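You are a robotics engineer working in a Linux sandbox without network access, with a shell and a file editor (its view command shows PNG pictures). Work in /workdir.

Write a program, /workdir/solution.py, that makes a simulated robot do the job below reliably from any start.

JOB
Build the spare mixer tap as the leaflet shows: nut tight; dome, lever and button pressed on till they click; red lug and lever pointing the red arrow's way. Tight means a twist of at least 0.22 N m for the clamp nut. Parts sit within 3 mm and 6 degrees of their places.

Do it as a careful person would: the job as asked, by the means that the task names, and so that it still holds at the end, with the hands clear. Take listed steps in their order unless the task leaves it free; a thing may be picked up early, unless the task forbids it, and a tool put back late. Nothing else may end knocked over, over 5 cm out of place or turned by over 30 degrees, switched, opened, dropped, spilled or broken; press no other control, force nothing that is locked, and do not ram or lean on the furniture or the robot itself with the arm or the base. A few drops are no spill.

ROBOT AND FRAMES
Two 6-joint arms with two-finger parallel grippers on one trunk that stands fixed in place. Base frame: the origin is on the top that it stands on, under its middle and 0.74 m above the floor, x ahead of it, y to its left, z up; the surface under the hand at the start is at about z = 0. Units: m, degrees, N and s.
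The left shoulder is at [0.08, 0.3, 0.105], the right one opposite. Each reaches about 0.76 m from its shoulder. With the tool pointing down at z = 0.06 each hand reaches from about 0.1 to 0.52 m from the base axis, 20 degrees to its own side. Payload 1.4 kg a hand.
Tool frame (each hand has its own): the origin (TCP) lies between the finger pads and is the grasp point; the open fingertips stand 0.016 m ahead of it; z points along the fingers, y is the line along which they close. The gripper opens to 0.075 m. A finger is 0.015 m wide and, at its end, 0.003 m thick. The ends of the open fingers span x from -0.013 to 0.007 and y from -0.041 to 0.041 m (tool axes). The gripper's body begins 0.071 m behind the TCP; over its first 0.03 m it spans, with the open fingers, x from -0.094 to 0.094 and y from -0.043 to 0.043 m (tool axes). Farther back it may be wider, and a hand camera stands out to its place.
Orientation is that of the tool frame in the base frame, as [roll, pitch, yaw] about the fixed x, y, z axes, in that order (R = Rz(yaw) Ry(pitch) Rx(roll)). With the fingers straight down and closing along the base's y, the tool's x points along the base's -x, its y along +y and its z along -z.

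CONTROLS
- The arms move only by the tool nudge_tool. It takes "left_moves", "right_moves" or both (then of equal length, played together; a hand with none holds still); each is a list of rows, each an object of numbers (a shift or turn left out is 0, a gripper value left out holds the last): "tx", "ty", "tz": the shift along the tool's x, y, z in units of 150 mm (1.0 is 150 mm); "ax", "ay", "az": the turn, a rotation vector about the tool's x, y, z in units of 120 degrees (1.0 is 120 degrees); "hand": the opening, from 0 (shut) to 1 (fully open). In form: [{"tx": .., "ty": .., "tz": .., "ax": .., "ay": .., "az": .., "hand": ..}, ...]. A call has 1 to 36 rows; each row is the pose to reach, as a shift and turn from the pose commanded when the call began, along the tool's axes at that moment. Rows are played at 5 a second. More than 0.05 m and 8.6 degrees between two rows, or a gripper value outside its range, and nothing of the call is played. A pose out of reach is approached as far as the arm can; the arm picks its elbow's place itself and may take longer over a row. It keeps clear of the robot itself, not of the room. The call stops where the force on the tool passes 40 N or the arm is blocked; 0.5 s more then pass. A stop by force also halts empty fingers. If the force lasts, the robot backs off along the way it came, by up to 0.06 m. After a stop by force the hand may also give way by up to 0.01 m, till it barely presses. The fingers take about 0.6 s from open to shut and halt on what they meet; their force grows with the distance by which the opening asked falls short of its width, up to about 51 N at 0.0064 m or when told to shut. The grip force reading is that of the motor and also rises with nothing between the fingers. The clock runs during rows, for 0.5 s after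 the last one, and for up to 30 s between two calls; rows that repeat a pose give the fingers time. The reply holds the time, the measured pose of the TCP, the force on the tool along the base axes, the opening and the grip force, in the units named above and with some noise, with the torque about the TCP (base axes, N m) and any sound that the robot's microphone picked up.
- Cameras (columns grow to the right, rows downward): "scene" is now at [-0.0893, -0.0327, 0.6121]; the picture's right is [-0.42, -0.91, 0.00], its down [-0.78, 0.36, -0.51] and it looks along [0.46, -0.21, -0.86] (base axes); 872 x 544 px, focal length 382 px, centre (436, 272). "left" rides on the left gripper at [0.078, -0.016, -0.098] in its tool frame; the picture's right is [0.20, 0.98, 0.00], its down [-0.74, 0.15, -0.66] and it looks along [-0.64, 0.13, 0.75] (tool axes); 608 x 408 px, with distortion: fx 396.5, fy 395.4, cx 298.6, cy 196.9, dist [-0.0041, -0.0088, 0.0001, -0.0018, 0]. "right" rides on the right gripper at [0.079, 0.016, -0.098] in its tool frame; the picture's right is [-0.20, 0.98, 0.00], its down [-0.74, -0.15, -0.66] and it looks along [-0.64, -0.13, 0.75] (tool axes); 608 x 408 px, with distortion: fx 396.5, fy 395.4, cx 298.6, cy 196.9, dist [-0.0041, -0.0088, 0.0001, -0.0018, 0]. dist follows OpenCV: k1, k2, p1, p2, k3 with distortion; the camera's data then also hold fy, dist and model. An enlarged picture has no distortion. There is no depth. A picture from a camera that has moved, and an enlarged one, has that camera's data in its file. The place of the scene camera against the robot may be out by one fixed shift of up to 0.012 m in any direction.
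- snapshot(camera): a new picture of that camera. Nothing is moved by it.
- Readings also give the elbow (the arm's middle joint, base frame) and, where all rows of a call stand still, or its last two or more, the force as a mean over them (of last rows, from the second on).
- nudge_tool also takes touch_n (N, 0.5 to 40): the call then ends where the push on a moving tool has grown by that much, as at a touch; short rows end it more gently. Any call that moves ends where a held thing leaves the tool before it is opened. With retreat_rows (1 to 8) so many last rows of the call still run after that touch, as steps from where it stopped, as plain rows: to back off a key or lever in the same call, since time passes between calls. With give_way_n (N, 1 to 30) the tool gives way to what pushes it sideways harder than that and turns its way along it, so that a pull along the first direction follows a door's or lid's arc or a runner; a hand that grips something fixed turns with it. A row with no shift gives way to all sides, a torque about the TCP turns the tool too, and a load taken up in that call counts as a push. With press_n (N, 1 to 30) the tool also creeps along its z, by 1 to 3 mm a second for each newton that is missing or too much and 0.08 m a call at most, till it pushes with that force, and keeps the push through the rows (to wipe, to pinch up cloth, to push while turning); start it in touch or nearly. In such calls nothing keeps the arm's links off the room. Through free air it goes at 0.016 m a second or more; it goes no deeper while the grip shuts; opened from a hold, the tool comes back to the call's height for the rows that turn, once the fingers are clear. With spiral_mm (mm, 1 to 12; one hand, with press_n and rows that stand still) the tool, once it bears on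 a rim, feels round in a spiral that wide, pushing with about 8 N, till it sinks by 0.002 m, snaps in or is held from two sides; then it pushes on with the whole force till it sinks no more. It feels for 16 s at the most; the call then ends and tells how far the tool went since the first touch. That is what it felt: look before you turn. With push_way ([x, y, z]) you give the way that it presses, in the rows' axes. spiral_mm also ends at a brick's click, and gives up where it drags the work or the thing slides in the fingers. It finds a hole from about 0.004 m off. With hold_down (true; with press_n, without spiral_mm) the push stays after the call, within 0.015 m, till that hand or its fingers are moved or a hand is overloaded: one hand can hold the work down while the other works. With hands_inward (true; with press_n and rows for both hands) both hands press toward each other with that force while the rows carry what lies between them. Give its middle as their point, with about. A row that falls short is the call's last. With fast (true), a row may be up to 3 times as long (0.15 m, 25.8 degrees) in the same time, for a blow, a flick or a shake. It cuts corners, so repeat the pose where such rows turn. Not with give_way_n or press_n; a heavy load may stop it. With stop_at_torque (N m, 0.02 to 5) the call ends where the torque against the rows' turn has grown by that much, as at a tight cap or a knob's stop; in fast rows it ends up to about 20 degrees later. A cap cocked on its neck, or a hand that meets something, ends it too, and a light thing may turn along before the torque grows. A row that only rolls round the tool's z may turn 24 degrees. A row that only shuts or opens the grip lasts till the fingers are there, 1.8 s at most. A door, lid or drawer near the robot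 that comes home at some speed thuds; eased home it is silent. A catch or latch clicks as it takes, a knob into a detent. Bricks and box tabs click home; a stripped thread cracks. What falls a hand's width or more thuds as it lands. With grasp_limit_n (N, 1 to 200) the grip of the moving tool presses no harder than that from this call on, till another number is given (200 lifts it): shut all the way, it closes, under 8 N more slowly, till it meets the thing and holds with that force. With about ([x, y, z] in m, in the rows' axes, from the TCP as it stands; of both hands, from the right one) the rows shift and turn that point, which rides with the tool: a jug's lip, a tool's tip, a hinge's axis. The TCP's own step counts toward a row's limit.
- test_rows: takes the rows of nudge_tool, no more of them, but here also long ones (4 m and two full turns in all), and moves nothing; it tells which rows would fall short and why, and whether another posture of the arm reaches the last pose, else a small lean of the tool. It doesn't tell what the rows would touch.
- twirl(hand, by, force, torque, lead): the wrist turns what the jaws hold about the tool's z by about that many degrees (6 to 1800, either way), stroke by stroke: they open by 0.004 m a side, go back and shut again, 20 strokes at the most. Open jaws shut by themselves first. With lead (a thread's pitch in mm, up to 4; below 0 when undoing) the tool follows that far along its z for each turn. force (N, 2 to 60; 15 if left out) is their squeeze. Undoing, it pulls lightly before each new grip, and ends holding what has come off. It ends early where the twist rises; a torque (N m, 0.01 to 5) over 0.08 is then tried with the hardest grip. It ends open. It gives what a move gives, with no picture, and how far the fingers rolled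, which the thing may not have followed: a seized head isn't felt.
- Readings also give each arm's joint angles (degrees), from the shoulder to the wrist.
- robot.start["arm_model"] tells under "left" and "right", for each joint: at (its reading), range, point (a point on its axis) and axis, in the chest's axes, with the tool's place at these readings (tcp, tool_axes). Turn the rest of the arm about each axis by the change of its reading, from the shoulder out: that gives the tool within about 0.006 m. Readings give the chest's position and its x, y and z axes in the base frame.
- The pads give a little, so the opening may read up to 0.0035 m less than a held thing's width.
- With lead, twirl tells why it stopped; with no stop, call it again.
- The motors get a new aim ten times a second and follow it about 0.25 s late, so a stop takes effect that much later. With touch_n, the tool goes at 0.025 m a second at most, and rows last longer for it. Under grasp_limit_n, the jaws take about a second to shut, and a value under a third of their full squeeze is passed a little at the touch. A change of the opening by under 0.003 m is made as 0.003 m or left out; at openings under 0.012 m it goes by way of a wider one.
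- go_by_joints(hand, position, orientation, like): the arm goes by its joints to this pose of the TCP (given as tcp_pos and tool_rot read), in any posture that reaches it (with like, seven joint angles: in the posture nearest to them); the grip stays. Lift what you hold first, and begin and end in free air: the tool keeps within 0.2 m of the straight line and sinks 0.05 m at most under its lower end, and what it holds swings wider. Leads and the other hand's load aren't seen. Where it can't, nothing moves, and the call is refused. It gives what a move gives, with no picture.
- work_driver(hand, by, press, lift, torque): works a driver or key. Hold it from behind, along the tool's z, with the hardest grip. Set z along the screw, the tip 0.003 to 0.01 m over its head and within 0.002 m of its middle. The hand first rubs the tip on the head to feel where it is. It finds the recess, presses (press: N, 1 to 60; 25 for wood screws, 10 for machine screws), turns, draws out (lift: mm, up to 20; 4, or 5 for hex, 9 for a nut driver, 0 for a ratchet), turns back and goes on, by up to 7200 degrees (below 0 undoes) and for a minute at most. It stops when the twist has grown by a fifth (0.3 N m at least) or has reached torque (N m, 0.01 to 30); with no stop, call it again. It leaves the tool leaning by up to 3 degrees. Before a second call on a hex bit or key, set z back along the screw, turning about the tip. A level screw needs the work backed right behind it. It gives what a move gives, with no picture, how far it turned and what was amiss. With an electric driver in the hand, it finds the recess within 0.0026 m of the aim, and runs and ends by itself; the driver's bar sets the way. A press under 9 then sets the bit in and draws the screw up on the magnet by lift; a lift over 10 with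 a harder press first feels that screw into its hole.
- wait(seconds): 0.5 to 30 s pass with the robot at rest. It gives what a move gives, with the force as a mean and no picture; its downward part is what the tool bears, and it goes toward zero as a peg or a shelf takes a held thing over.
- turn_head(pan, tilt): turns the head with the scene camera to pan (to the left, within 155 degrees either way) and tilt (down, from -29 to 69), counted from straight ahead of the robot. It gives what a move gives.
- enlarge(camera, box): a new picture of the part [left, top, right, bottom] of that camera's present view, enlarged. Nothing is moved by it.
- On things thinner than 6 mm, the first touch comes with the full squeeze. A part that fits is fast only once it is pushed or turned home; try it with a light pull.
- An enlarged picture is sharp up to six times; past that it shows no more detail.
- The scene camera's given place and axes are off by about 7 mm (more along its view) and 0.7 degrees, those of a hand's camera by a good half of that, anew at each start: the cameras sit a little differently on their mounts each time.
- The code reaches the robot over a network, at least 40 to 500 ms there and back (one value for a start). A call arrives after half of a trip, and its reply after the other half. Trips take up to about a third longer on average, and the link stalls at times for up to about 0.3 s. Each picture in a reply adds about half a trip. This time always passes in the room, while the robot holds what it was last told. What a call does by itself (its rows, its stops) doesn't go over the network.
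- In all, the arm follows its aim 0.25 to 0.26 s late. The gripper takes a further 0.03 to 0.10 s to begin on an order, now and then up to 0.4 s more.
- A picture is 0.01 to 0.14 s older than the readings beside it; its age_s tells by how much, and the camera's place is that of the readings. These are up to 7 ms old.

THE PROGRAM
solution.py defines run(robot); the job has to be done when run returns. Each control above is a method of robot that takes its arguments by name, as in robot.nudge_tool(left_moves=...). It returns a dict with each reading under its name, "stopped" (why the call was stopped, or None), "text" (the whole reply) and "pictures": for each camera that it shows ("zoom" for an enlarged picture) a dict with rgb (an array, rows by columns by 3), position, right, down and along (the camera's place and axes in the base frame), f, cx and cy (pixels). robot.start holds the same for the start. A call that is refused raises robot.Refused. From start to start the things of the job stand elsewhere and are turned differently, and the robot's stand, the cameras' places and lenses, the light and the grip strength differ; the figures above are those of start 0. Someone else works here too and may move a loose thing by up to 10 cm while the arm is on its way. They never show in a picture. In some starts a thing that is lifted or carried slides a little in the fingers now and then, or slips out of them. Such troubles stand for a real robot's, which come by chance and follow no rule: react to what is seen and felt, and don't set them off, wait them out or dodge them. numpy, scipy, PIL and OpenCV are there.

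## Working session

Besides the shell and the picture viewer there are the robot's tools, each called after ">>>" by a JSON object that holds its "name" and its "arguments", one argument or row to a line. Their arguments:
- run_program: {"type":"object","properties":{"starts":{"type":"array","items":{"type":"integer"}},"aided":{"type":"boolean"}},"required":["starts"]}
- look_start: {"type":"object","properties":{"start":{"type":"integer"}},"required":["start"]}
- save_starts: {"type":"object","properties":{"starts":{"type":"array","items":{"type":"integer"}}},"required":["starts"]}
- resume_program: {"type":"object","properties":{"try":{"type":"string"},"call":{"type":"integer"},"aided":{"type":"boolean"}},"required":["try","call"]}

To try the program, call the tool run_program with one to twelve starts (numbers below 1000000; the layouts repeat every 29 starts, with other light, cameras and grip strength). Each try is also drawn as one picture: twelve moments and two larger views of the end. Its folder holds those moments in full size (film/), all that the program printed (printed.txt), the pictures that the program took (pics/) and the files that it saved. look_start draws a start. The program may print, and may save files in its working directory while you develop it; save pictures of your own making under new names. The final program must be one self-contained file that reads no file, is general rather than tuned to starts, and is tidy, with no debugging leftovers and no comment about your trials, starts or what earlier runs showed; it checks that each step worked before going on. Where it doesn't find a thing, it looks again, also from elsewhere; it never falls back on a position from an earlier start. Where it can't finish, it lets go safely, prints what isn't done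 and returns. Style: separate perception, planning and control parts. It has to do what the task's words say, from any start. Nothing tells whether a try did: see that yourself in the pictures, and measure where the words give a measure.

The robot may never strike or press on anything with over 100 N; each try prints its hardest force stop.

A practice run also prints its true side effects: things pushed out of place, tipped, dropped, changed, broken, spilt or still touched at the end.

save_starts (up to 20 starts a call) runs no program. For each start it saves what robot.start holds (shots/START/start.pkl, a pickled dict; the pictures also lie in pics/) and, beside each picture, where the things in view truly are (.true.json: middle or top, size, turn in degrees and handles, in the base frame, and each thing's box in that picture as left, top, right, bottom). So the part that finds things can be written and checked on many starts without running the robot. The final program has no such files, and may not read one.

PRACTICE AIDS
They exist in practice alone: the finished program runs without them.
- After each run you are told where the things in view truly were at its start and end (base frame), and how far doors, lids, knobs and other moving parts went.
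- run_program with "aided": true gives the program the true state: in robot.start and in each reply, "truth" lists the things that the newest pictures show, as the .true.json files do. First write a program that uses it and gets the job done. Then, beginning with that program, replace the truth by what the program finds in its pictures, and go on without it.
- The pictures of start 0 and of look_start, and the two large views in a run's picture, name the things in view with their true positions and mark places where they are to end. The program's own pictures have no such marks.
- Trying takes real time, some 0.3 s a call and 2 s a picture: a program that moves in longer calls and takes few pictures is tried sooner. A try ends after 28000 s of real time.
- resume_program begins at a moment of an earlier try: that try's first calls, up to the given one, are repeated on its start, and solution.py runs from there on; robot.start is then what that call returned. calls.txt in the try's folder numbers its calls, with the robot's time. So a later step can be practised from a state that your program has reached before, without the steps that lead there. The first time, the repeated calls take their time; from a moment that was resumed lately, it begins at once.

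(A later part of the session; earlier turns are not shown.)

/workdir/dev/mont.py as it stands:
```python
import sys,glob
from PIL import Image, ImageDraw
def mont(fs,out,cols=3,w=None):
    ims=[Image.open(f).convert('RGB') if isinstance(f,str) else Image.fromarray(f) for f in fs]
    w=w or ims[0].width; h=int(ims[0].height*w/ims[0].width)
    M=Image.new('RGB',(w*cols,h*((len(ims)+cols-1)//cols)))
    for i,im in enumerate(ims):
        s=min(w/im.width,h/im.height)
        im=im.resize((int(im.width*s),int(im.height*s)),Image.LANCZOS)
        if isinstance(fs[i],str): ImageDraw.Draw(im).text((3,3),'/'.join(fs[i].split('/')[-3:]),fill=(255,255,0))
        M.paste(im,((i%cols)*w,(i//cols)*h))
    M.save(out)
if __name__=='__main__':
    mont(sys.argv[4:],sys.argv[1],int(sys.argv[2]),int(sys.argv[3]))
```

```bash
cd /workdir; sed -n '/^==.*gasket/,$p' runs/017_start4/out.txt | head -75 | cut -c1-210
```

```text
== [85 94s] gasket [334. 416.  14.] left 1.3 200 None
   [86 97s] travel miss [ 0.45  0.2  -0.77  0.05  0.12  0.19] F [-0.5  0.2 -0.2] M [ 0.03  0.02 -0.01] op 72.0 0.1
[87 97s] locate 0.92 132 [ 1.37  2.9   1.51  0.05 -0.19 -0.21]
   [89 100s] settled miss [-0.32 -0.63 -2.63 -0.22  0.53 -0.05] F [-0.3  0.9  0.3] M [-0.05 -0.06  0.  ] op 72.0 0.1
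   [90 102s] settled miss [-0.11 -1.01 -0.26 -0.12  0.33 -0.  ] F [0.4 0.6 0.6] M [ 0.01 -0.02 -0.03] op 72.0 0.0
   [91 104s] fingers miss [-0.09 -0.61 -1.57 -0.11  0.34  0.4 ] F [0.2 0.1 0.7] M [-0.02  0.04  0.02] op 55.4 16.3
   [93 110s] travel miss [ 0.28 -0.05 -1.11 -0.06  0.25 -0.18] F [-0.4  1.  -1.5] M [ 0.01 -0.02  0.03] op 55.4 16.5
[94 110s] held 0.93 153 [-0.98  0.03 -0.22 -0.05  0.01  0.56]
[94 110s] tap [ 0.13 -0.43  0.69 -0.04  0.01 -0.  ] True
   [95 112s] settled miss [ 0.2  -0.01 -0.56  0.01  0.35 -0.09] F [-0.1  0.6  0.2] M [-0.01  0.01  0.01] op 55.4 16.4
[96 112s] held 0.91 148 [-0.16  0.    0.11  0.    0.03 -0.  ]
[96 112s] tap [ 0.36 -0.24  0.3  -0.05 -0.01  0.03] True
   [97 114s] lower to 119.3 lag 0.5 miss [ 0.43 -0.42  0.51 -0.06  0.29 -0.06] F [ 0.8 -0.1 -0.4] M [ 0.03  0.03 -0.02] op 55.4 16.5
   [98 116s] lower to 100.3 lag -0.6 miss [-0.26 -0.32 -0.59 -0.05  0.29 -0.06] F [ 0.8 -1.4  0.8] M [ 0.04  0.02 -0.02] op 55.4 17.1
   [99 118s] lower to 55.3 lag -0.0 miss [-0.27  0.45 -0.07 -0.06 -0.06  0.04] F [ 0.3 -0.1 -1.4] M [ 0.    0.01 -0.02] op 55.4 16.4
   [100 120s] lower to 41.2 lag 3.1 miss [ 0.15  0.15  3.01 -0.17 -0.14 -0.01] F [0.  0.1 3.9] M [ 0.04 -0.07 -0.02] op 55.4 16.5
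   [101 122s] bear [2.5] at 41.2 lag 2.9 miss [-0.25 -0.03 -0.17  0.03 -0.15 -0.22] F [-0.5 -0.2  1.8] M [ 0.01 -0.08  0.02] op 55.4 16.4
   [106 140s] feel False off [ 0.54  0.31  3.64  0.26  1.93 -0.7 ] miss [-6.06  0.26  0.85  0.3   1.92  1.8 ] F [-2.1 -0.7  3.1] M [ 0.02 -0.07  0.34] op 55.4 16.9
   [107 141s] push 6 miss [-0.04  0.26 -1.13 -0.08 -0.23 -0.36] F [0.5 0.1 4.4] M [-0.02 -0.11  0.01] op 55.4 16.9
   [107 141s] bear [5.5] at 41.2 lag 2.5 miss [-0.04  0.26 -1.13 -0.08 -0.23 -0.36] F [0.5 0.1 4.4] M [-0.02 -0.11  0.01] op 55.4 16.9
   [108 144s] push 6 miss [-1.19  0.78  0.2   0.44  0.44  0.98] F [-1.4 -0.7  4.9] M [ 0.   -0.18  0.34] op 55.4 16.4
   [109 146s] push 6 miss [-2.07  0.98  0.11  0.64  0.01 -0.13] F [-1.3 -1.5  3.1] M [-0.01 -0.13 -0.03] op 55.4 16.7
   [110 150s] push 6 miss [-2.12  0.84 -0.29  0.96 -0.51 -2.04] F [-1.5 -1.2  5.2] M [ 0.05 -0.16 -0.4 ] op 55.4 16.4
   [111 154s] push 6 miss [-3.79  0.97  0.49  0.65  0.53 -0.12] F [ 0.  -0.8  5.8] M [ 0.07 -0.11 -0.01] op 55.4 16.4
   [112 159s] push 6 miss [-5.97  1.53  0.95  0.4   2.18  1.75] F [-3.1 -2.3  4.9] M [ 0.05 -0.13  0.48] op 55.4 16.5
   [112 159s] feel False off [ 0.55  1.6   3.36  0.36  2.19 -0.75] miss [-5.97  1.53  0.95  0.4   2.18  1.75] F [-3.1 -2.3  4.9] M [ 0.05 -0.13  0.48] op 55.4 16.5
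   [113 162s] lower to 134.3 lag -0.8 miss [-0.22  0.39 -0.75  0.14 -0.15  0.08] F [-0.5 -0.3 -0.3] M [-0.01 -0.01  0.  ] op 55.4 16.8
the gasket did not slide on; trying again
   [117 171s] travel miss [ 0.7   0.33 -2.32 -0.01  0.32  0.11] F [-0.8  0.7 -2.1] M [ 0.   -0.01  0.01] op 55.4 16.8
   [125 186s] travel miss [ 2.   -0.73  1.4  -0.22 -0.33  0.11] F [ 0.1 -0.1  0.8] M [0.04 0.   0.02] op 55.4 16.2
[126 186s] held 0.91 149 [ 0.27 -0.03 -0.05 -0.1   0.46 -0.2 ]
[126 186s] tap [ 0.31 -0.44  0.63 -0.04  0.    0.  ] True
   [127 188s] settled miss [ 0.28  0.48 -0.98  0.28  0.21 -0.17] F [ 0.3  0.8 -0.3] M [ 0.02  0.02 -0.02] op 55.4 16.6
[128 188s] held 0.92 151 [-0.14  0.01  0.07  0.02  0.03 -0.02]
[128 188s] tap [ 0.64 -0.17  0.04 -0.03 -0.04  0.03] True
   [129 190s] lower to 119.0 lag -0.9 miss [-0.6  -0.2  -0.78  0.3   0.35 -0.24] F [-0.2 -0.4  1.1] M [0. 0. 0.] op 55.4 16.4
   [130 191s] lower to 100.0 lag -0.9 miss [ 0.01 -0.41 -0.8   0.2   0.18 -0.24] F [ 0.1  0.5 -0.8] M [ 0.03 -0.01  0.02] op 55.4 16.8
   [131 194s] lower to 55.0 lag -0.9 miss [-0.1  -0.13 -0.89  0.08 -0.24 -0.29] F [-0.6 -0.7 -0.8] M [0.03 0.   0.  ] op 55.4 16.3
   [132 195s] lower to 40.9 lag 3.0 miss [-0.48  0.16  2.97 -0.02 -0.41 -0.19] F [-1.1  0.3  4.7] M [ 0.06 -0.08  0.03] op 55.4 16.8
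   [133 197s] bear [2.5] at 40.9 lag 3.1 miss [-0.49  0.55  0.13  0.08 -0.16 -0.14] F [-1.5 -0.4  2.6] M [ 0.01 -0.15  0.01] op 55.4 16.3
   [138 215s] feel False off [ 0.34  0.77  3.99  0.22  2.09 -0.74] miss [-6.2   0.74  1.    0.26  2.08  1.76] F [-1.4 -1.6  1.5] M [ 0.   -0.03  0.39] op 55.4 16.4
   [139 216s] push 6 miss [-0.49  0.55 -1.16  0.07 -0.16 -0.54] F [0. 0. 4.] M [ 0.   -0.1  -0.02] op 55.4 16.7
   [139 216s] bear [5.5] at 40.9 lag 2.8 miss [-0.49  0.55 -1.16  0.07 -0.16 -0.54] F [0. 0. 4.] M [ 0.   -0.1  -0.02] op 55.4 16.7
   [140 219s] push 6 miss [-1.83  1.16  0.17  0.4   0.61  0.95] F [-2.5 -1.4  5.5] M [ 0.01 -0.2   0.32] op 55.4 16.8
   [141 222s] push 6 miss [-2.81  1.05  0.01  0.29  0.36 -0.44] F [-2.5 -0.7  4.7] M [ 0.01 -0.12  0.1 ] op 55.4 16.0
   [142 225s] push 6 miss [-2.76  1.01 -0.24  0.81 -0.43 -2.11] F [-0.1 -1.3  4.8] M [ 0.04 -0.14 -0.33] op 55.4 17.1
   [143 229s] push 6 miss [-4.33  1.12  0.4   0.31  1.05 -0.14] F [-1.1 -0.5  6.4] M [ 0.   -0.11  0.  ] op 55.4 16.6
   [144 234s] push 6 miss [-6.4   1.33  0.99  0.36  2.08  1.66] F [-2.1 -1.1  5.3] M [ 0.05 -0.22  0.42] op 55.4 16.6
   [144 234s] feel False off [ 0.09  1.39  3.65  0.32  2.09 -0.84] miss [-6.4   1.33  0.99  0.36  2.08  1.66] F [-2.1 -1.1  5.3] M [ 0.05 -0.22  0.42] op 55.4 16.6
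   [145 238s] lower to 134.0 lag -0.1 miss [ 0.13 -0.22 -0.02  0.09  0.01 -0.24] F [-0.4  0.5 -0.3] M [-0.01  0.   -0.03] op 55.4 16.3
the gasket did not slide on; trying again
   [148 245s] travel miss [-0.25  1.44 -1.11  0.03  0.17 -0.25] F [-0.3 -0.3 -0.4] M [-0.02  0.03  0.01] op 55.4 17.0
[149 245s] held 0.97 148 [ 0.26  0.01 -0.12 -0.09  0.08 -0.32]
   [150 247s] lower to 0.0 lag 15.6 miss [12.24  3.64 14.21  0.58 -3.27 -0.01] F [-0.4 -0.1  9.1] M [-0.2   0.09  0.  ] op 55.4 17.0
   [151 249s] bear [3.] at 0.0 lag 15.9 miss [ 2.21  0.89 -0.09  0.   -0.75 -0.06] F [0.6 0.2 1.3] M [ 0.07 -0.14 -0.02] op 55.4 16.5
   [153 251s] fingers miss [ 1.19 -0.29  0.68  0.08 -0.2  -0.15] F [-0.1  0.3  0.5] M [-0.01  0.03 -0.02] op 71.5 0.1
   [155 256s] travel miss [-0.47 -0.36  0.57  0.06 -0.19 -0.2 ] F [ 0.3 -0.5 -0.2] M [ 0.06 -0.02 -0.05] op 71.5 0.0
== [161 264s] gasket [366. 398.  14.] left 1.3 200 None
   [162 268s] travel miss [ 0.67  2.72  0.99 -0.04  0.05 -0.01] F [ 0.4  0.  -0.7] M [-0.01  0.01  0.04] op 71.5 0.0
[163 268s] locate 0.94 134 [ 1.36  2.09  1.41  0.03 -0.13 -0.25]
   [165 271s] settled miss [-0.25 -0.71 -1.35 -0.1   0.11  0.08] F [-0.9 -0.9  0.5] M [0. 0. 0.] op 71.5 0.0
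   [166 272s] settled miss [-0.71 -0.42 -0.67 -0.11  0.01 -0.02] F [-0.2  0.4  1.3] M [-0.01  0.02  0.01] op 71.5 0.0
   [167 274s] fingers miss [-0.2   0.09 -1.58 -0.02  0.01  0.23] F [-0.5 -0.7  0.9] M [0.03 0.04 0.  ] op 55.4 16.9
   [169 281s] travel miss [ 0.16 -1.    1.04 -0.24 -0.09 -0.06] F [-0.5  0.5 -0.6] M [ 0.01 -0.01 -0.02] op 55.4 16.5
[170 281s] held 0.93 153 [ 0.02  0.04 -0.63 -0.04 -0.13  0.24]
[170 281s] tap [ 0.23 -0.46  0.71 -0.04  0.01  0.  ] True
   [173 285s] settled miss [ 0.1  -0.   -0.97 -0.11  0.17  0.1 ] F [-0.4 -0.7 -0.4] M [-0.02 -0.02 -0.02] op 55.4 16.4
[174 285s] held 0.94 155 [-0.13  0.02  0.08  0.01  0.04 -0.02]
[174 285s] tap [ 0.87 -0.22  0.04 -0.03 -0.05  0.06] True
   [175 287s] lower to 119.0 lag 0.2 miss [ 0.2   0.12  0.19 -0.09  0.15  0.01] F [ 0.6 -0.4  0.6] M [0.   0.01 0.01] op 55.4 16.5
   [176 289s] lower to 100.0 lag 5.0 miss [ 0.76 -0.77  4.87 -0.19 -0.02 -0.09] F [-0.1  1.1  4.5] M [-0.02  0.12 -0.05] op 55.4 16.8
   [177 290s] bear [2.5] at 100.0 lag 5.1 miss [ 0.66  0.11  0.03 -0.2  -0.01 -0.09] F [0.8 0.  2.1] M [-0.02  0.06 -0.02] op 55.4 16.7
   [179 296s] feel True off [-0.53  0.84 58.31  0.74  1.   -0.2 ] miss [-2.72  0.66 -5.54  0.74  1.   -0.2 ] F [-0.2 -0.9 -0.4] M [-0.01 -0.04 -0.01] op 55.4 16.7
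   [180 298s] lower to 55.0 lag 0.1 miss [ 0.43 -0.73  0.06 -0.19  0.16 -0.19] F [-0.2 -1.   0.1] M [ 0.03 -0.01  0.01] op 55.4 16.8
   [181 300s] lower to 40.9 lag 3.6 miss [-0.15 -1.13  3.5  -0.3  -0.1  -0.14] F [-1.   1.1  2.9] M [ 0.06 -0.08  0.01] op 55.4 16.8
```

```bash
cd /workdir; for s in 11 6 7; do echo START $s; sed -n '/^==.*lever/,$p' runs/017_start$s/out.txt | grep -E "^==|tap |held|lower|feel|bear \[2|ontap|truth|again|locate" | head -42 | cut -c1-150; done; grep -A1 "ontap cartr" runs/017_start*/out.txt | cut -c1-150
```

```text
START 11
== [456 796s] lever [ 240.39 -332.15    0.  ] right 2.9 115 [ 260. -335.    0.]
[458 802s] locate 0.88 278 [ 5.44 -2.44  0.8  -0.12 -0.18  0.08]
[465 813s] held 0.75 274 [-0.65 -0.33  0.31  0.71 -0.57 -0.55]
   [466 816s] lower to 0.0 lag 0.8 miss [-1.11  0.51  0.85  0.04  0.2   0.27] F [-1.  -0.1  2.7] M [-0.02 -0.06  0.05] op 35.2 58.1
== [477 833s] lever [ 254.   -334.04    0.  ] right 0.5 184 None
[479 838s] locate 0.90 318 [ 4.28 -3.2   1.83 -0.42 -0.24  0.6 ]
[486 850s] held 0.76 196 [-3.71 -0.47  2.25 -0.78 -0.92 -3.12]
[486 850s] tap [-0.23 -0.72  1.14  0.1  -0.1  -0.12] True
[489 854s] held 0.73 187 [-0.49 -0.06  0.63 -0.13 -0.06 -0.03]
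[489 854s] tap [ 0.82 -1.13  0.54  0.18 -0.21 -0.05] True
[493 858s] held 0.72 185 [ 0.03 -0.01  0.   -0.35  0.08 -0.19]
[493 858s] tap [ 0.48 -0.78  0.38  0.26 -0.23  0.02] True
   [494 861s] lower to 149.4 lag 6.1 miss [-0.35 -0.71  6.05  0.62 -0.39  0.01] F [1.1 0.5 4.1] M [-0.05 -0.03  0.02] op 35.0 59.2
   [495 862s] bear [2.5] at 149.4 lag 6.0 miss [-0.28 -0.87 -0.14 -0.08 -0.48 -0.08] F [ 0.3 -1.6  0.3] M [ 0.02 -0.03  0.02] op 35.0 58.5
   [500 880s] feel False off [ 1.1  -1.97 14.16 -0.52  0.86 -5.64] miss [-4.85 -1.84  0.25 -0.47  0.89  0.36] F [-0.7 -0.9  0. ] M [ 0.   -0.01 -0.04]
   [506 900s] feel False off [ 0.96 -1.32 13.72 -0.08  0.66 -5.52] miss [-5.07 -1.35  0.26 -0.04  0.66  0.48] F [-1.2 -2.3  4.3] M [ 0.05 -0.06  0.06]
   [507 902s] lower to 163.9 lag -2.2 miss [-0.5  -1.1  -2.11 -0.56  0.38  0.08] F [-0.1 -0.3 -1.9] M [-0.02  0.04  0.  ] op 35.0 59.0
the lever did not slide on; trying again
[518 923s] held 0.72 185 [ 0.37  0.   -0.4   0.1  -0.03 -0.05]
[518 923s] tap [-0.8  -0.73  0.91  0.05 -0.15 -0.12] True
[521 926s] held 0.74 191 [-0.23 -0.03  0.2   0.04 -0.13  0.05]
[521 926s] tap [ 0.28 -0.75 -0.18  0.27 -0.3   0.02] True
[525 930s] held 0.73 187 [-0.1  -0.02  0.14  0.16  0.    0.08]
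[525 930s] tap [ 0.9  -1.27 -0.04  0.26 -0.3  -0.1 ] True
[529 934s] held 0.79 205 [ 0.06  0.03 -0.07 -0.11  0.05 -0.07]
[529 934s] tap [ 0.98 -1.42  0.15  0.29 -0.25 -0.08] True
   [530 937s] lower to 149.1 lag 6.0 miss [ 0.89 -0.58  5.93  0.38 -0.07  0.11] F [-0.7 -0.4  4.4] M [-0.03 -0.03 -0.01] op 35.0 58.8
   [531 938s] bear [2.5] at 149.1 lag 6.2 miss [ 0.89 -0.86  0.27 -0.02  0.03 -0.01] F [-0.7  0.1  0.5] M [ 0.02  0.03 -0.03] op 35.0 58.9
   [536 956s] feel False off [ 0.75 -4.32 14.53 -0.89  0.89 -5.46] miss [-5.18 -4.08  0.46 -0.84  0.93  0.54] F [-0.4 -1.2  0.7] M [0.04 0.02 0.04] op
   [542 976s] feel False off [ 0.66 -2.75 13.89 -0.62  0.83 -5.68] miss [-5.31 -2.58 -0.08 -0.57  0.86  0.32] F [-2.9 -2.2  3.7] M [ 0.1  -0.04  0.02]
   [543 979s] lower to 163.6 lag -1.3 miss [-0.91 -1.14 -1.22 -0.4   0.15 -0.13] F [-0.3  0.3 -1.5] M [-0.04  0.02 -0.01] op 35.0 59.1
the lever did not slide on; trying again
[547 985s] held 0.74 190 [ 0.25  0.02 -0.24 -0.11 -0.05 -0.07]
   [548 988s] lower to 0.0 lag 0.4 miss [-0.76 -0.06  0.4  -0.04  0.01  0.29] F [-0.4 -0.6  0.9] M [-0.01 -0.04  0.02] op 35.0 58.9
== [559 1004s] lever [ 321.04 -196.      0.  ] right 0.4 184 None
[561 1009s] locate 0.91 298 [ 4.69  0.2   1.08 -0.06 -0.34  0.63]
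[569 1022s] held 0.75 194 [-3.84 -0.39  1.16 -1.23 -0.95 -4.61]
[569 1022s] tap [ 0.09 -0.96  0.14  0.32 -0.18 -0.  ] True
[572 1026s] held 0.71 185 [-0.28 -0.07  0.38 -0.21  0.02 -0.3 ]
[572 1026s] tap [ 0.78 -1.    0.29  0.26 -0.34 -0.06] True
   [573 1028s] lower to 149.3 lag 6.3 miss [-0.5   0.6   6.26  0.93 -0.04  0.15] F [0.3 0.7 1.9] M [-0.02  0.   -0.01] op 35.0 59.1
   [574 1030s] bear [2.5] at 149.3 lag 6.3 miss [ 0.2   0.23 -0.01  0.18 -0.02 -0.13] F [-0.9  0.4  2.3] M [ 0.   -0.04 -0.04] op 35.0 58.3
START 6
== [454 723s] lever [ 262.48 -582.61    0.  ] right 2.6 150 [ 260. -580.    0.]
[456 728s] locate 0.86 323 [-3.28 -3.87  2.32 -0.3   0.33 -0.38]
[465 742s] held 0.67 254 [-0.62 -0.5   1.19  0.49 -0.93 -0.13]
   [466 744s] lower to 0.0 lag 1.6 miss [-0.49  0.41  1.63  0.23 -0.17 -0.02] F [-0.7  0.4  0.6] M [-0.05 -0.02  0.03] op 34.9 53.6
== [477 760s] lever [ 256.85 -578.61    0.  ] right 0.2 165 None
[479 765s] locate 0.81 290 [-2.42 -3.47  2.31 -0.18  0.15  0.85]
[485 776s] held 0.81 224 [-2.1  -0.55  1.6   0.34 -0.93  0.43]
[485 776s] tap [-0.73  0.57  0.6   0.09 -0.02  0.  ] True
[489 780s] held 0.72 194 [-0.3  -0.07  0.35  0.16 -0.14  0.04]
[489 780s] tap [ 0.25 -0.84  0.25  0.08  0.02  0.04] True
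[493 784s] held 0.74 198 [-0.11 -0.04  0.12  0.06 -0.04  0.  ]
[493 784s] tap [-0.08 -0.52  0.3   0.06  0.04 -0.  ] True
   [494 786s] lower to 149.3 lag 5.6 miss [-0.19 -0.61  5.56  0.34 -0.73  0.23] F [-0.3  0.7  2.7] M [-0.02  0.04 -0.01] op 34.9 54.3
   [495 788s] bear [2.5] at 149.3 lag 5.7 miss [-0.28 -0.07  0.09 -0.06 -0.04  0.32] F [ 1.9 -1.   1.1] M [ 0.   -0.01 -0.03] op 34.9 54.3
   [500 804s] feel False off [-0.69 -1.12 13.89 -0.09  1.28 -5.99] miss [-6.5  -1.11  0.28 -0.03  1.29  0.01] F [-1.4  0.4  0.8] M [ 0.04 -0.01 -0.01]
   [506 824s] feel False off [-0.59  0.08 13.6   0.13  1.28 -5.93] miss [-6.4   0.01  0.03  0.19  1.27  0.07] F [-2.3 -1.2  4.1] M [ 0.03 -0.07  0.03]
   [507 826s] lower to 163.8 lag -2.0 miss [-0.3   0.06 -1.97 -0.07  0.4  -0.12] F [-0.6 -0.3 -0.8] M [ 0.01 -0.01  0.01] op 34.9 54.0
the lever did not slide on; trying again
[518 844s] held 0.81 222 [ 0.17  0.03 -0.24 -0.06 -0.01 -0.  ]
[518 844s] tap [-0.57  0.2   0.58  0.17  0.01  0.01] True
[522 848s] held 0.71 192 [-0.09 -0.01  0.14 -0.   -0.03  0.  ]
[522 848s] tap [ 0.38 -0.9   0.38  0.03  0.04 -0.01] True
[525 851s] held 0.75 201 [-0.09  0.02  0.08 -0.05 -0.08  0.03]
[525 851s] tap [ 0.26  0.01  0.32 -0.03 -0.02  0.03] True
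   [526 853s] lower to 149.3 lag 5.6 miss [-0.84 -0.51  5.55  0.29 -0.7  -0.3 ] F [ 0.8 -0.6  3.5] M [0.03 0.03 0.02] op 34.9 54.0
   [527 854s] bear [2.5] at 149.3 lag 5.7 miss [-0.73 -0.7   0.04 -0.1  -0.22 -0.24] F [ 0.1 -0.5  1.2] M [ 0.06 -0.04  0.03] op 34.9 54.0
   [532 872s] feel False off [ 1.11 -0.74 13.72  0.24  0.89 -5.75] miss [-4.85 -0.87  0.12  0.29  0.87  0.25] F [-0.5 -0.9  1.4] M [ 0.02  0.02 -0.02]
   [538 891s] feel False off [-0.24 -0.2  13.59 -0.05  1.29 -5.89] miss [-6.05 -0.21  0.1   0.02  1.29  0.11] F [-2.5 -1.4  4.1] M [ 0.04 -0.06  0.02]
   [539 893s] lower to 163.8 lag -1.4 miss [ 0.44 -0.25 -1.42 -0.31  0.13 -0.04] F [ 0.   0.3 -1.3] M [ 0.02 -0.01 -0.03] op 34.9 54.0
the lever did not slide on; trying again
[543 899s] held 0.79 217 [ 0.1  -0.02 -0.12 -0.37 -0.01 -0.34]
   [544 901s] lower to 0.0 lag -0.6 miss [-0.61 -0.19 -0.57 -0.08  0.21  0.3 ] F [-0.2 -0.9  2.8] M [0.03 0.   0.03] op 34.9 54.3
== [555 917s] lever [154.52 -26.61   0.  ] right 0.2 164 None
[557 923s] locate 0.82 294 [-1.24  3.1   0.34  0.05  0.18  0.42]
[563 932s] held 0.74 238 [-1.88 -0.56  1.02 -0.13 -0.35 -0.12]
[563 932s] tap [ 0.19 -0.87  0.08 -0.18  0.11 -0.08] True
[567 936s] held 0.75 237 [ 0.21  0.04 -0.25  0.03 -0.07  0.15]
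[567 936s] tap [-0.56  0.01  0.69 -0.   -0.01  0.05] True
   [568 938s] lower to 149.7 lag 6.0 miss [-1.14 -0.54  5.95  0.21 -0.72 -0.1 ] F [-0.1 -0.1  2.3] M [-0.04  0.03  0.03] op 35.1 53.9
   [569 940s] bear [2.5] at 149.7 lag 6.0 miss [-0.71 -1.56 -0.01 -0.29  0.07  0.04] F [-0.9  0.4  0.3] M [ 0.01 -0.03 -0.03] op 35.1 54.2
   [574 957s] feel True off [ 2.87  0.34 11.84  0.1   1.1  -5.62] miss [-3.02  0.26 -2.07  0.16  1.09  0.38] F [-0.6 -1.8  2. ] M [0.   0.   0.07] op 
   [575 959s] lower to 141.7 lag 1.5 miss [-0.33  0.66  1.49 -0.11  0.13  0.1 ] F [ 0.7 -0.6 -0.1] M [-0.05  0.03  0.  ] op 35.1 53.8
START 7
== [478 907s] lever [ 354.32 -254.61    0.  ] right 0.6 213 None
[480 912s] locate 0.78 295 [ 5.77  0.51 -1.73 -0.06  0.11 -0.9 ]
[488 925s] held 0.68 249 [-1.73 -0.8   1.05  0.26 -0.64  1.77]
[488 925s] tap [ 0.74 -0.37  0.77 -0.   -0.02 -0.02] True
[490 928s] held 0.67 242 [-0.24 -0.05  0.32  0.28 -0.12  0.37]
[490 928s] tap [ 0.77 -0.13  1.09  0.07 -0.01 -0.03] True
   [491 930s] lower to 150.1 lag 6.0 miss [-0.25 -0.38  5.86  0.35 -0.69 -0.08] F [0.1 1.7 1.8] M [-0.04  0.    0.  ] op 35.2 56.6
   [492 932s] bear [2.5] at 150.1 lag 5.5 miss [-0.02 -0.45 -0.47 -0.51 -0.25  0.31] F [0.4 0.5 2. ] M [ 0.   -0.02 -0.02] op 35.2 57.3
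   [497 950s] feel False off [ 1.44 -0.91 12.89 -0.45  1.04 -5.74] miss [-4.48 -0.81 -0.44 -0.4   1.07  0.26] F [-2.5 -3.8 -0.3] M [0.04 0.   0.04] op
   [503 970s] feel False off [ 2.49 -0.07 12.41 -0.33  0.89 -5.64] miss [-3.47 -0.02 -0.36 -0.28  0.9   0.36] F [-2.6 -3.9  2.1] M [ 0.07 -0.04  0.04]
   [504 973s] lower to 164.6 lag -2.9 miss [ 0.24  0.13 -2.86 -0.51  0.02  0.2 ] F [ 0.8  1.1 -0.1] M [ 0.   -0.01 -0.02] op 35.2 57.1
the lever did not slide on; trying again
[517 996s] held 0.73 268 [ 0.02 -0.03  0.04 -0.12 -0.07  0.04]
[517 996s] tap [ 0.58 -0.71  0.91 -0.04 -0.   -0.04] True
[521 1001s] held 0.68 250 [ 0.01  0.01 -0.02  0.07  0.05 -0.  ]
[521 1001s] tap [ 1.03 -0.13  1.14  0.07 -0.08 -0.04] True
   [522 1004s] lower to 150.1 lag 5.8 miss [-1.06 -0.12  5.68  0.47 -0.4   0.01] F [0.1 0.9 2.6] M [0.01 0.   0.02] op 35.2 57.2
   [523 1006s] bear [2.5] at 150.1 lag 5.7 miss [-0.74 -0.28 -0.05 -0.32 -0.17 -0.25] F [1.6 1.9 4.3] M [-0.04  0.01  0.03] op 35.2 57.2
   [528 1024s] feel False off [ 3.03 -0.56 13.37 -0.35  0.66 -5.48] miss [-2.99 -0.52 -0.23 -0.31  0.68  0.52] F [-0.8  0.3  1.9] M [0.05 0.   0.06] o
   [530 1028s] lower to 142.1 lag 0.4 miss [ 2.77  3.    0.34  0.02 -0.55 -0.24] F [ 0.2 -1.  -1.8] M [ 0.06 -0.02 -0.04] op 35.2 56.9
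   [531 1030s] bear [2.5] at 142.1 lag 0.0 miss [ 3.07  2.69 -0.46  0.21 -0.5  -0.14] F [0.6 1.2 1.2] M [ 0.01  0.03 -0.04] op 35.2 56.9
[532 1030s] held 0.63 199 [-0.45  0.    0.58 -0.56 -0.16 -0.23]
[532 1030s] tap [-0.2  -0.72  0.77 -0.02 -0.04 -0.06] True
[542 1049s] ontap lever 0.83 307 [ -0.09  -0.39 141.29   0.27  -0.47   3.03]
   truth steel lever [0.284, 0.128, 0.159] -86.0 0 [0.142, 0.176]
== [542 1049s] button [180. 156.   0.] right 0.8 465 None
[545 1058s] locate 0.88 365 [ 2.25 -0.37  1.4   0.3   0.    0.  ]
[553 1072s] held 0.77 164 [ 0.61 -0.56  0.31  0.08  1.07 -0.04]
[553 1072s] tap [ 2.03 -0.84 -0.8  -0.16  0.18 -0.19] True
[555 1074s] held 0.72 156 [ 0.12 -0.06 -0.21  0.29 -0.46 -0.44]
[555 1074s] tap [ 1.98 -0.71  1.13 -0.07  0.16 -0.14] True
   [556 1076s] lower to 164.1 lag 1.6 miss [ 0.18  0.62  1.52  0.37 -0.22  0.12] F [0.4 1.3 2.4] M [-0.02  0.    0.  ] op 15.8 56.8
   [557 1078s] bear [2.5] at 164.1 lag 1.3 miss [-0.31  0.13 -0.21 -0.1   0.17  0.15] F [-0.1 -0.2  1.9] M [-0.01 -0.01  0.  ] op 15.8 57.1
[558 1078s] held 0.72 211 [ 0.    0.09 -0.01 -0.2  -0.28  0.31]
[558 1078s] tap [ 1.61 -0.4   0.17 -0.1   0.1  -0.12] True
[566 1093s] ontap button 0.97 245 [  0.01  -0.37 164.24   0.3   -0.13 -89.84]
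   truth lever button [0.309, 0.129, 0.169] -179.0 0 [0.164, 0.175]
[567 1093s] ontap spout 0.85 159 [ 0.2   0.14 65.34 -0.11  2.02 29.73]
   truth swivel spout [0.234, 0.086, 0.125] -60.0 2 [0.058, 0.191]
== swivel [567 1093s] 29.73680137654716 to 0.0
[580 1121s] ontap spout 0.86 166 [-0.03  0.1  64.36 -0.43  1.46 -0.56]
   truth swivel spout [0.222, 0.129, 0.125] -90.0 2 [0.059, 0.191]
runs/017_start11/out.txt:[330 534s] ontap cartridge 0.90 213 [  0.02  -0.15 105.01   0.11  -0.33  -0.6 ]
runs/017_start11/out.txt-   truth tap cartridge [0.187, 0.009, 0.131] 86.0 0 [0.105, 0.157]
--
runs/017_start2/out.txt:[293 494s] ontap cartridge 0.80 199 [ -0.12   0.15 104.43  -0.06  -0.04  -0.44]
runs/017_start2/out.txt-   truth tap cartridge [0.379, 0.193, 0.131] -96.0 0 [0.105, 0.157]
--
runs/017_start5/out.txt:[287 439s] ontap cartridge 0.81 213 [  0.19  -0.17 105.07   0.     0.3    0.12]
runs/017_start5/out.txt-   truth tap cartridge [0.308, 0.21, 0.131] -90.0 0 [0.105, 0.157]
--
runs/017_start6/out.txt:[350 522s] ontap cartridge 0.83 197 [  0.01   0.03 104.64  -0.12  -0.08   0.19]
runs/017_start6/out.txt-   truth tap cartridge [0.322, -0.16, 0.131] 88.0 0 [0.105, 0.157]
--
runs/017_start7/out.txt:[375 680s] ontap cartridge 0.77 207 [  0.16  -0.29 105.03   0.17   0.2    0.18]
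runs/017_start7/out.txt-   truth tap cartridge [0.307, 0.129, 0.131] -89.0 0 [0.105, 0.157]
--
runs/017_start8/out.txt:[393 575s] ontap cartridge 0.88 246 [  0.08   0.01 105.92  -0.23   0.33   0.39]
runs/017_start8/out.txt-   truth tap cartridge [0.267, 0.002, 0.131] -90.0 0 [0.105, 0.157]
--
runs/017_start9/out.txt:[508 876s] ontap cartridge 0.83 205 [ -0.14   0.18 105.27  -0.4   -0.54  -1.14]
runs/017_start9/out.txt-   truth tap cartridge [0.312, -0.133, 0.131] 175.0 0 [0.105, 0.157]
```

```bash
cd /workdir/dev; python -c "
from lib import *
fs=['017_start11/fit_479_loc','017_start11/fit_493_held','017_start6/fit_479_loc','017_start6/fit_493_held','017_start6/fit_465_held','017_start7/fit_532_held']
ims=[np.array(Image.open(f'/workdir/runs/{n}.jpg')) for n in fs]
mont(ims,'/workdir/pics/m.png',3,608)"
```

```text
(no output)
```

View /workdir/pics/m.png

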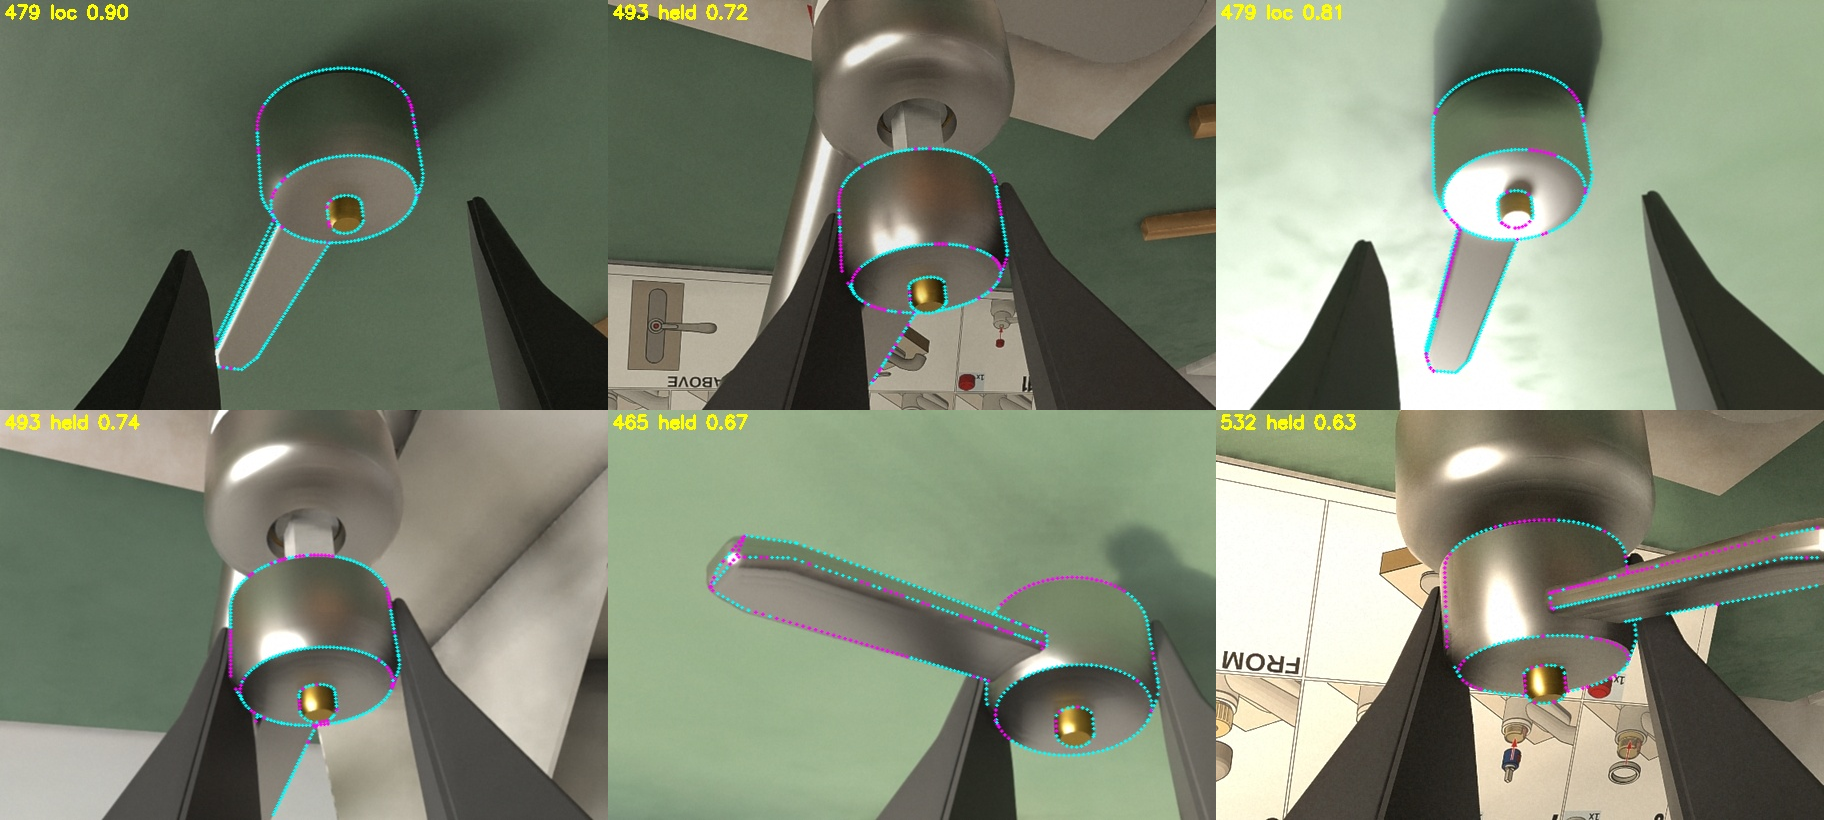

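View /workdir/runs/017_start3/film.png

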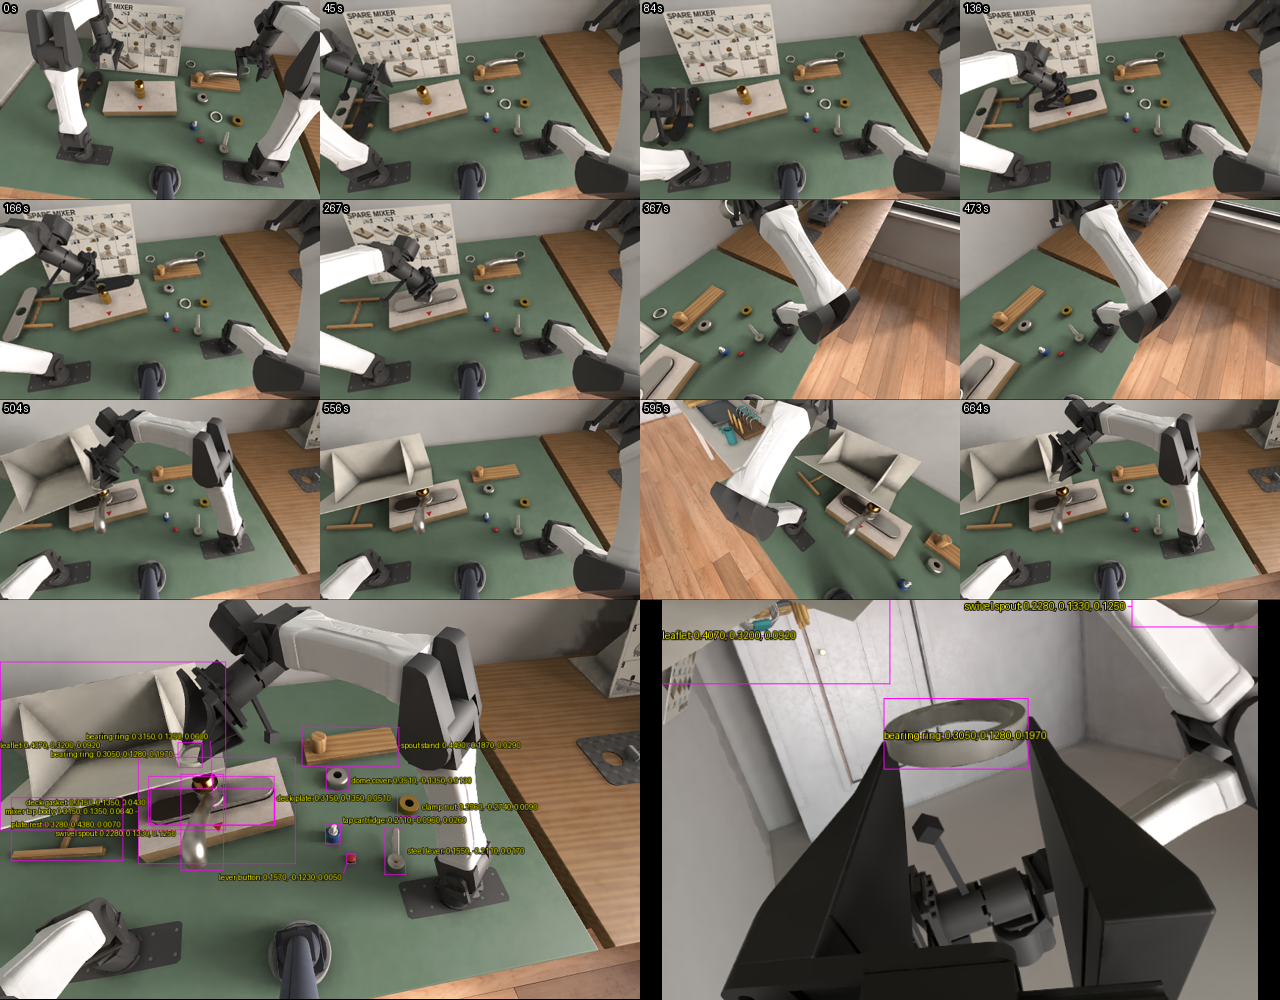

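```bash
cd /workdir; for s in 1 10; do sed -n '/^==.*gasket/,$p' runs/017_start$s/out.txt | head -14 | cut -c1-170; done; echo; grep -nE "^==|again|moved|MOVED" runs/017_start3/out.txt | head -40 | cut -c1-170
```

```text
== [85 101s] gasket [290. 468.  14.] left 1.3 200 None
   [86 104s] travel miss [ 0.11 -0.34 -0.09 -0.13 -0.05 -0.11] F [ 0.3 -0.1 -0.3] M [0.04 0.   0.02] op 71.8 0.0
[87 104s] locate 0.89 134 [-0.4   1.69  0.95  0.09 -0.04 -0.15]
   [88 107s] settled miss [ 0.4  -0.48  0.34 -0.1  -0.16 -0.15] F [ 0.1 -0.2  0.4] M [-0.03 -0.01 -0.01] op 71.8 0.0
   [89 108s] settled miss [ 0.72 -0.38 -0.05 -0.18 -0.17 -0.2 ] F [ 0.1 -0.1  0.2] M [ 0.    0.02 -0.03] op 71.8 0.0
   [90 110s] fingers miss [-0.29 -0.38 -1.82 -0.31  0.22  0.25] F [ 0.2 -1.3 -1.3] M [-0.01 -0.04  0.  ] op 55.4 16.9
   [92 117s] travel miss [ 0.41 -0.42 -0.39 -0.13 -0.17  0.14] F [ 0.8  0.8 -0.1] M [0.04 0.   0.  ] op 55.4 17.0
[93 117s] held 0.94 149 [-2.14  0.32 -1.12 -0.11 -0.46  0.41]
[93 117s] tap [ 0.6  -0.18  0.26 -0.02 -0.01 -0.  ] True
   [95 120s] settled miss [-0.51 -0.24  0.25  0.27  0.22 -0.02] F [-0.1 -0.3  0.3] M [-0.02  0.03 -0.01] op 55.4 16.8
the gasket cannot be fitted as it is held; trying again
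there is no place for the gasket while clearing up
there is no place for the gasket while clearing up
there is no place for the gasket while clearing up
== [86 88s] gasket [259. 386.  14.] left 2.1 64 None
   [87 93s] travel miss [ 0.29 -0.09 -0.08 -0.1   0.17 -0.54] F [-1.8  0.  -0.8] M [-0.01 -0.01  0.  ] op 72.0 0.0
[88 93s] locate 0.85 144 [-4.38 -0.31  1.87 -0.    0.11 -0.11]
   [91 97s] settled miss [-1.04  0.06 -1.04  0.06  0.21  0.04] F [-0.9  0.2 -0.6] M [-0.04 -0.02 -0.02] op 72.0 0.0
   [92 98s] settled miss [-0.09  0.41  0.07  0.13 -0.08  0.14] F [0.5 0.4 0.3] M [-0.01  0.01 -0.03] op 72.0 0.2
   [93 100s] fingers miss [-0.1   0.29 -1.7   0.09  0.11 -0.06] F [ 0.5 -0.7  1. ] M [ 0.03  0.02 -0.01] op 55.6 18.8
   [96 109s] travel miss [ 0.19  0.82  0.16 -0.01 -0.14 -0.01] F [0.8 0.4 0. ] M [ 0.03 -0.02 -0.02] op 55.6 18.4
[97 109s] held 0.81 126 [-0.28  1.13 -2.12 -0.11 -0.99 -0.29]
[97 109s] tap [ 1.73 -2.24  0.58 -0.05 -0.13 -0.02] True
   [100 114s] settled miss [ 0.34 -0.19 -1.53  0.1   0.02 -0.1 ] F [ 0.5 -1.3 -0.8] M [-0.05  0.02 -0.01] op 55.6 18.7
the gasket cannot be fitted as it is held; trying again
there is no place for the gasket while clearing up
there is no place for the gasket while clearing up
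there is no place for the gasket while clearing up

35:== [85 78s] gasket [323. 392.  14.] left 1.3 200 None
62:the gasket did not slide on; trying again
82:== [140 183s] deck plate [332. 483.  14.] left 0.9 92 None
107:== [165 220s] bearing ring [ 269. -191.    0.] left 1.1 414 None
108:== [165 220s] bearing ring [571. -80.   0.] right 1.2 462 None
138:== [195 275s] spout [ 521.19 -346.02   10.04] right 1.7 11 None
169:the spout did not slide on; trying again
193:== spout yaw 0.0
196:== swivel [267 406s] -59.82935111097859 to 0.0
206:== [280 434s] bearing ring [571. -80.   0.] right 0.6 463 None
223:the bearing ring and the tap do not show together; trying again
249:the bearing ring could not be lined up; trying again
273:the bearing ring and the tap do not show together; trying again
280:the bearing ring and the tap do not show together; trying again
295:the bearing ring and the tap do not show together; trying again
310:the bearing ring and the tap do not show together; trying again
331:the bearing ring cannot be fitted as it is held; trying again
335:the bearing ring cannot be fitted as it is held; trying again
339:the bearing ring could not be fitted; trying again
```

```bash
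cd /workdir; sed -n 194,232p runs/017_start3/out.txt | cut -c1-190; ls runs/017_start3/ | tr '\n' ' ' | cut -c1-1500
```

```text
[267 406s] ontap spout 0.83 231 [  0.08   0.24  64.5    0.76   0.98 -59.83]
   truth swivel spout [0.263, 0.205, 0.125] -143.0 2 [0.058, 0.191]
== swivel [267 406s] -59.82935111097859 to 0.0
   [268 413s] travel miss [ 0.28 -1.38  0.23 -0.32 -0.08 -0.06] F [ 0.4 -1.7 -1. ] M [ 0.01 -0.03 -0.04] op 40.3 0.1
   [269 415s] settled miss [ 0.74  0.3   1.26  0.38 -0.13 -0.08] F [-0.2  0.2  0. ] M [0.04 0.02 0.01] op 40.3 0.1
   [272 418s] settled miss [-1.72  0.7  -1.68 -0.12  0.06  0.41] F [ 1.   2.5 -0.8] M [-0.02 -0.02  0.05] op 40.3 0.0
   [273 420s] fingers miss [-0.12 -0.09 -2.07 -0.62 -0.11  0.34] F [-0.2  0.1  1.1] M [-0.08 -0.04 -0.01] op 25.3 13.1
   [275 426s] settled miss [ 0.27  0.39 -1.41  0.01 -0.41  0.2 ] F [-0.1 -0.2  0.5] M [ 0.02 -0.18  0.11] op 25.0 10.5
   [277 427s] fingers miss [ 0.01 -0.48 -0.69 -0.13 -0.21  0.13] F [-1.4  0.5 -0.5] M [ 0.   -0.02 -0.03] op 41.9 0.1
   [279 434s] travel miss [-0.58  2.12  1.17 -0.19 -0.25 -0.11] F [-0.2  1.1 -0.5] M [ 0.04 -0.01  0.01] op 41.9 0.1
[280 434s] ontap spout 0.90 222 [ 0.05 -0.15 64.78 -0.27  1.48 -2.25]
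   truth swivel spout [0.229, 0.128, 0.125] -85.0 2 [0.059, 0.191]
== [280 434s] bearing ring [571. -80.   0.] right 0.6 463 None
   [281 439s] travel miss [ 0.74  0.37  3.82 -0.   -0.39 -0.35] F [-0.6  0.4  0.3] M [-0.01  0.03 -0.01] op 64.0 0.1
[282 439s] locate 0.94 376 [-2.77 -3.85  4.02 -0.32 -0.26  0.  ]
   [283 441s] settled miss [-0.43  0.74  1.27 -0.   -0.03 -0.01] F [-1.2 -0.3 -0.2] M [0.   0.01 0.01] op 64.0 0.0
   [286 444s] settled miss [ 0.08  0.48  1.08  0.08 -0.   -0.06] F [-1.1 -0.1  1.4] M [-0.04  0.12 -0.04] op 64.0 0.0
   [287 445s] fingers miss [-0.    0.58  0.56  0.18  0.24  0.04] F [-0.7 -0.4  1.3] M [-0.06  0.18 -0.04] op 47.7 14.1
   [289 451s] travel miss [ 4.18 -2.29  4.37  0.5  -0.69 -0.44] F [2.7 2.3 2.5] M [-0.03  0.    0.03] op 47.7 13.2
[290 451s] held 0.79 306 [-1.26  0.08  1.83 -0.8  11.09  1.35]
[290 451s] tap [-1.28  0.92  1.64 -0.04  0.07 -0.03] True
   [293 456s] settled miss [ 1.31  2.61  2.76  0.61 -0.6  -0.18] F [ 2.  -1.2  2.7] M [-0.03  0.   -0.02] op 47.4 12.6
[294 456s] held 0.85 265 [-0.88 -0.02  0.61 -0.63 15.37  1.49]
[294 456s] tap [-1.57  1.02  0.34 -0.08  0.12  0.06] True
   [297 461s] settled miss [ 3.76  5.78 11.5   2.54 -1.67 -0.13] F [0.8 0.7 3.3] M [-0.03  0.02 -0.05] op 47.4 15.0
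[298 461s] held 0.24 84 [-0.11 -0.1   0.03  0.41 -4.01 -1.26]
[298 461s] tap [-1.42  1.03  0.24 -0.01 -0.03  0.01] False
[299 461s] held 0.32 107 [15.22 -0.35 -2.18 -0.19 25.38  0.94]
[299 461s] tap [-1.49  0.95  0.31 -0.01 -0.03  0.  ] False
the bearing ring and the tap do not show together; trying again
   [303 471s] travel miss [ 0.79  0.83 -1.82 -0.09  0.57  0.06] F [ 0.  -0.2  0.1] M [-0.04 -0.06 -0.02] op 47.4 14.7
   [311 485s] travel miss [ 4.79  0.01  7.01  0.88 -1.08 -0.43] F [ 0.  -0.7  2.1] M [-0.04  0.05  0.01] op 47.4 14.9
[312 485s] held 0.83 235 [-0.47 -0.14  1.24  0.01  4.59  0.15]
[312 485s] tap [-0.82 -0.66  1.07 -0.01 -0.02  0.02] False
[313 485s] held 0.72 226 [ 6.37 -0.02  3.88  0.05  2.34 -0.15]
[313 485s] tap [-0.96 -0.38  0.77 -0.   -0.    0.  ] True
   [316 490s] settled miss [ 1.01  2.51  1.7   0.76 -0.35 -0.13] F [ 2.9 -0.3  5.3] M [-0.11  0.07 -0.02] op 47.4 14.7
[317 490s] held 0.70 219 [-0.31  0.14  0.5  -0.03 -0.05  0.05]
[317 490s] tap [-1.5  -0.64  0.99 -0.03 -0.04  0.04] True
calls.txt film film.png fit_052_board.jpg fit_053_board.jpg fit_060_board.jpg fit_062_board.jpg fit_064_board.jpg fit_066_board.jpg fit_068_board.jpg fit_076_board.jpg fit_078_board.jpg fit_080_board.jpg fit_082_board.jpg fit_084_board.jpg fit_087_loc.jpg fit_094_held.jpg fit_098_held.jpg fit_126_held.jpg fit_129_held.jpg fit_135_held.jpg fit_140_ontap.jpg fit_142_loc.jpg fit_150_held.jpg fit_153_held.jpg fit_160_held.jpg fit_165_ontap.jpg fit_167_loc.jpg fit_173_held.jpg fit_176_held.jpg fit_178_held.jpg fit_190_held.jpg fit_195_ontap.jpg fit_197_loc.jpg fit_206_held.jpg fit_210_held.jpg fit_213_held.jpg fit_246_held.jpg fit_250_held.jpg fit_254_held.jpg fit_261_held.jpg fit_266_ontap.jpg fit_267_ontap.jpg fit_280_ontap.jpg fit_282_loc.jpg fit_290_held.jpg fit_294_held.jpg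 fit_298_held.jpg fit_299_held.jpg fit_312_held.jpg fit_313_held.jpg fit_317_held.jpg fit_321_held.jpg fit_325_held.jpg fit_329_held.jpg fit_333_held.jpg fit_337_held.jpg fit_348_held.jpg fit_352_held.jpg fit_356_held.jpg fit_360_held.jpg fit_364_held.jpg fit_368_held.jpg fit_369_held.jpg fit_382_held.jpg fit_383_held.jpg fit_391_held.jpg fit_395_held.jpg fit_399_held.jpg fit_400_held.jpg fit_413_held.jpg fit_417_held.jpg fit_418_held.jpg fit_422_held.jpg fit_423_held.jpg fit_431_held.jpg fit_435_held.jpg fit_439_held.jpg fit_443_held.jpg fit_448_held.jpg log.pkl out.txt pics printed.txt solution.py state_085_gasket.pkl state_140_deck_plate.pkl state_165_bearing_ring.pkl state_195_spout.pkl state_266_bearin
```

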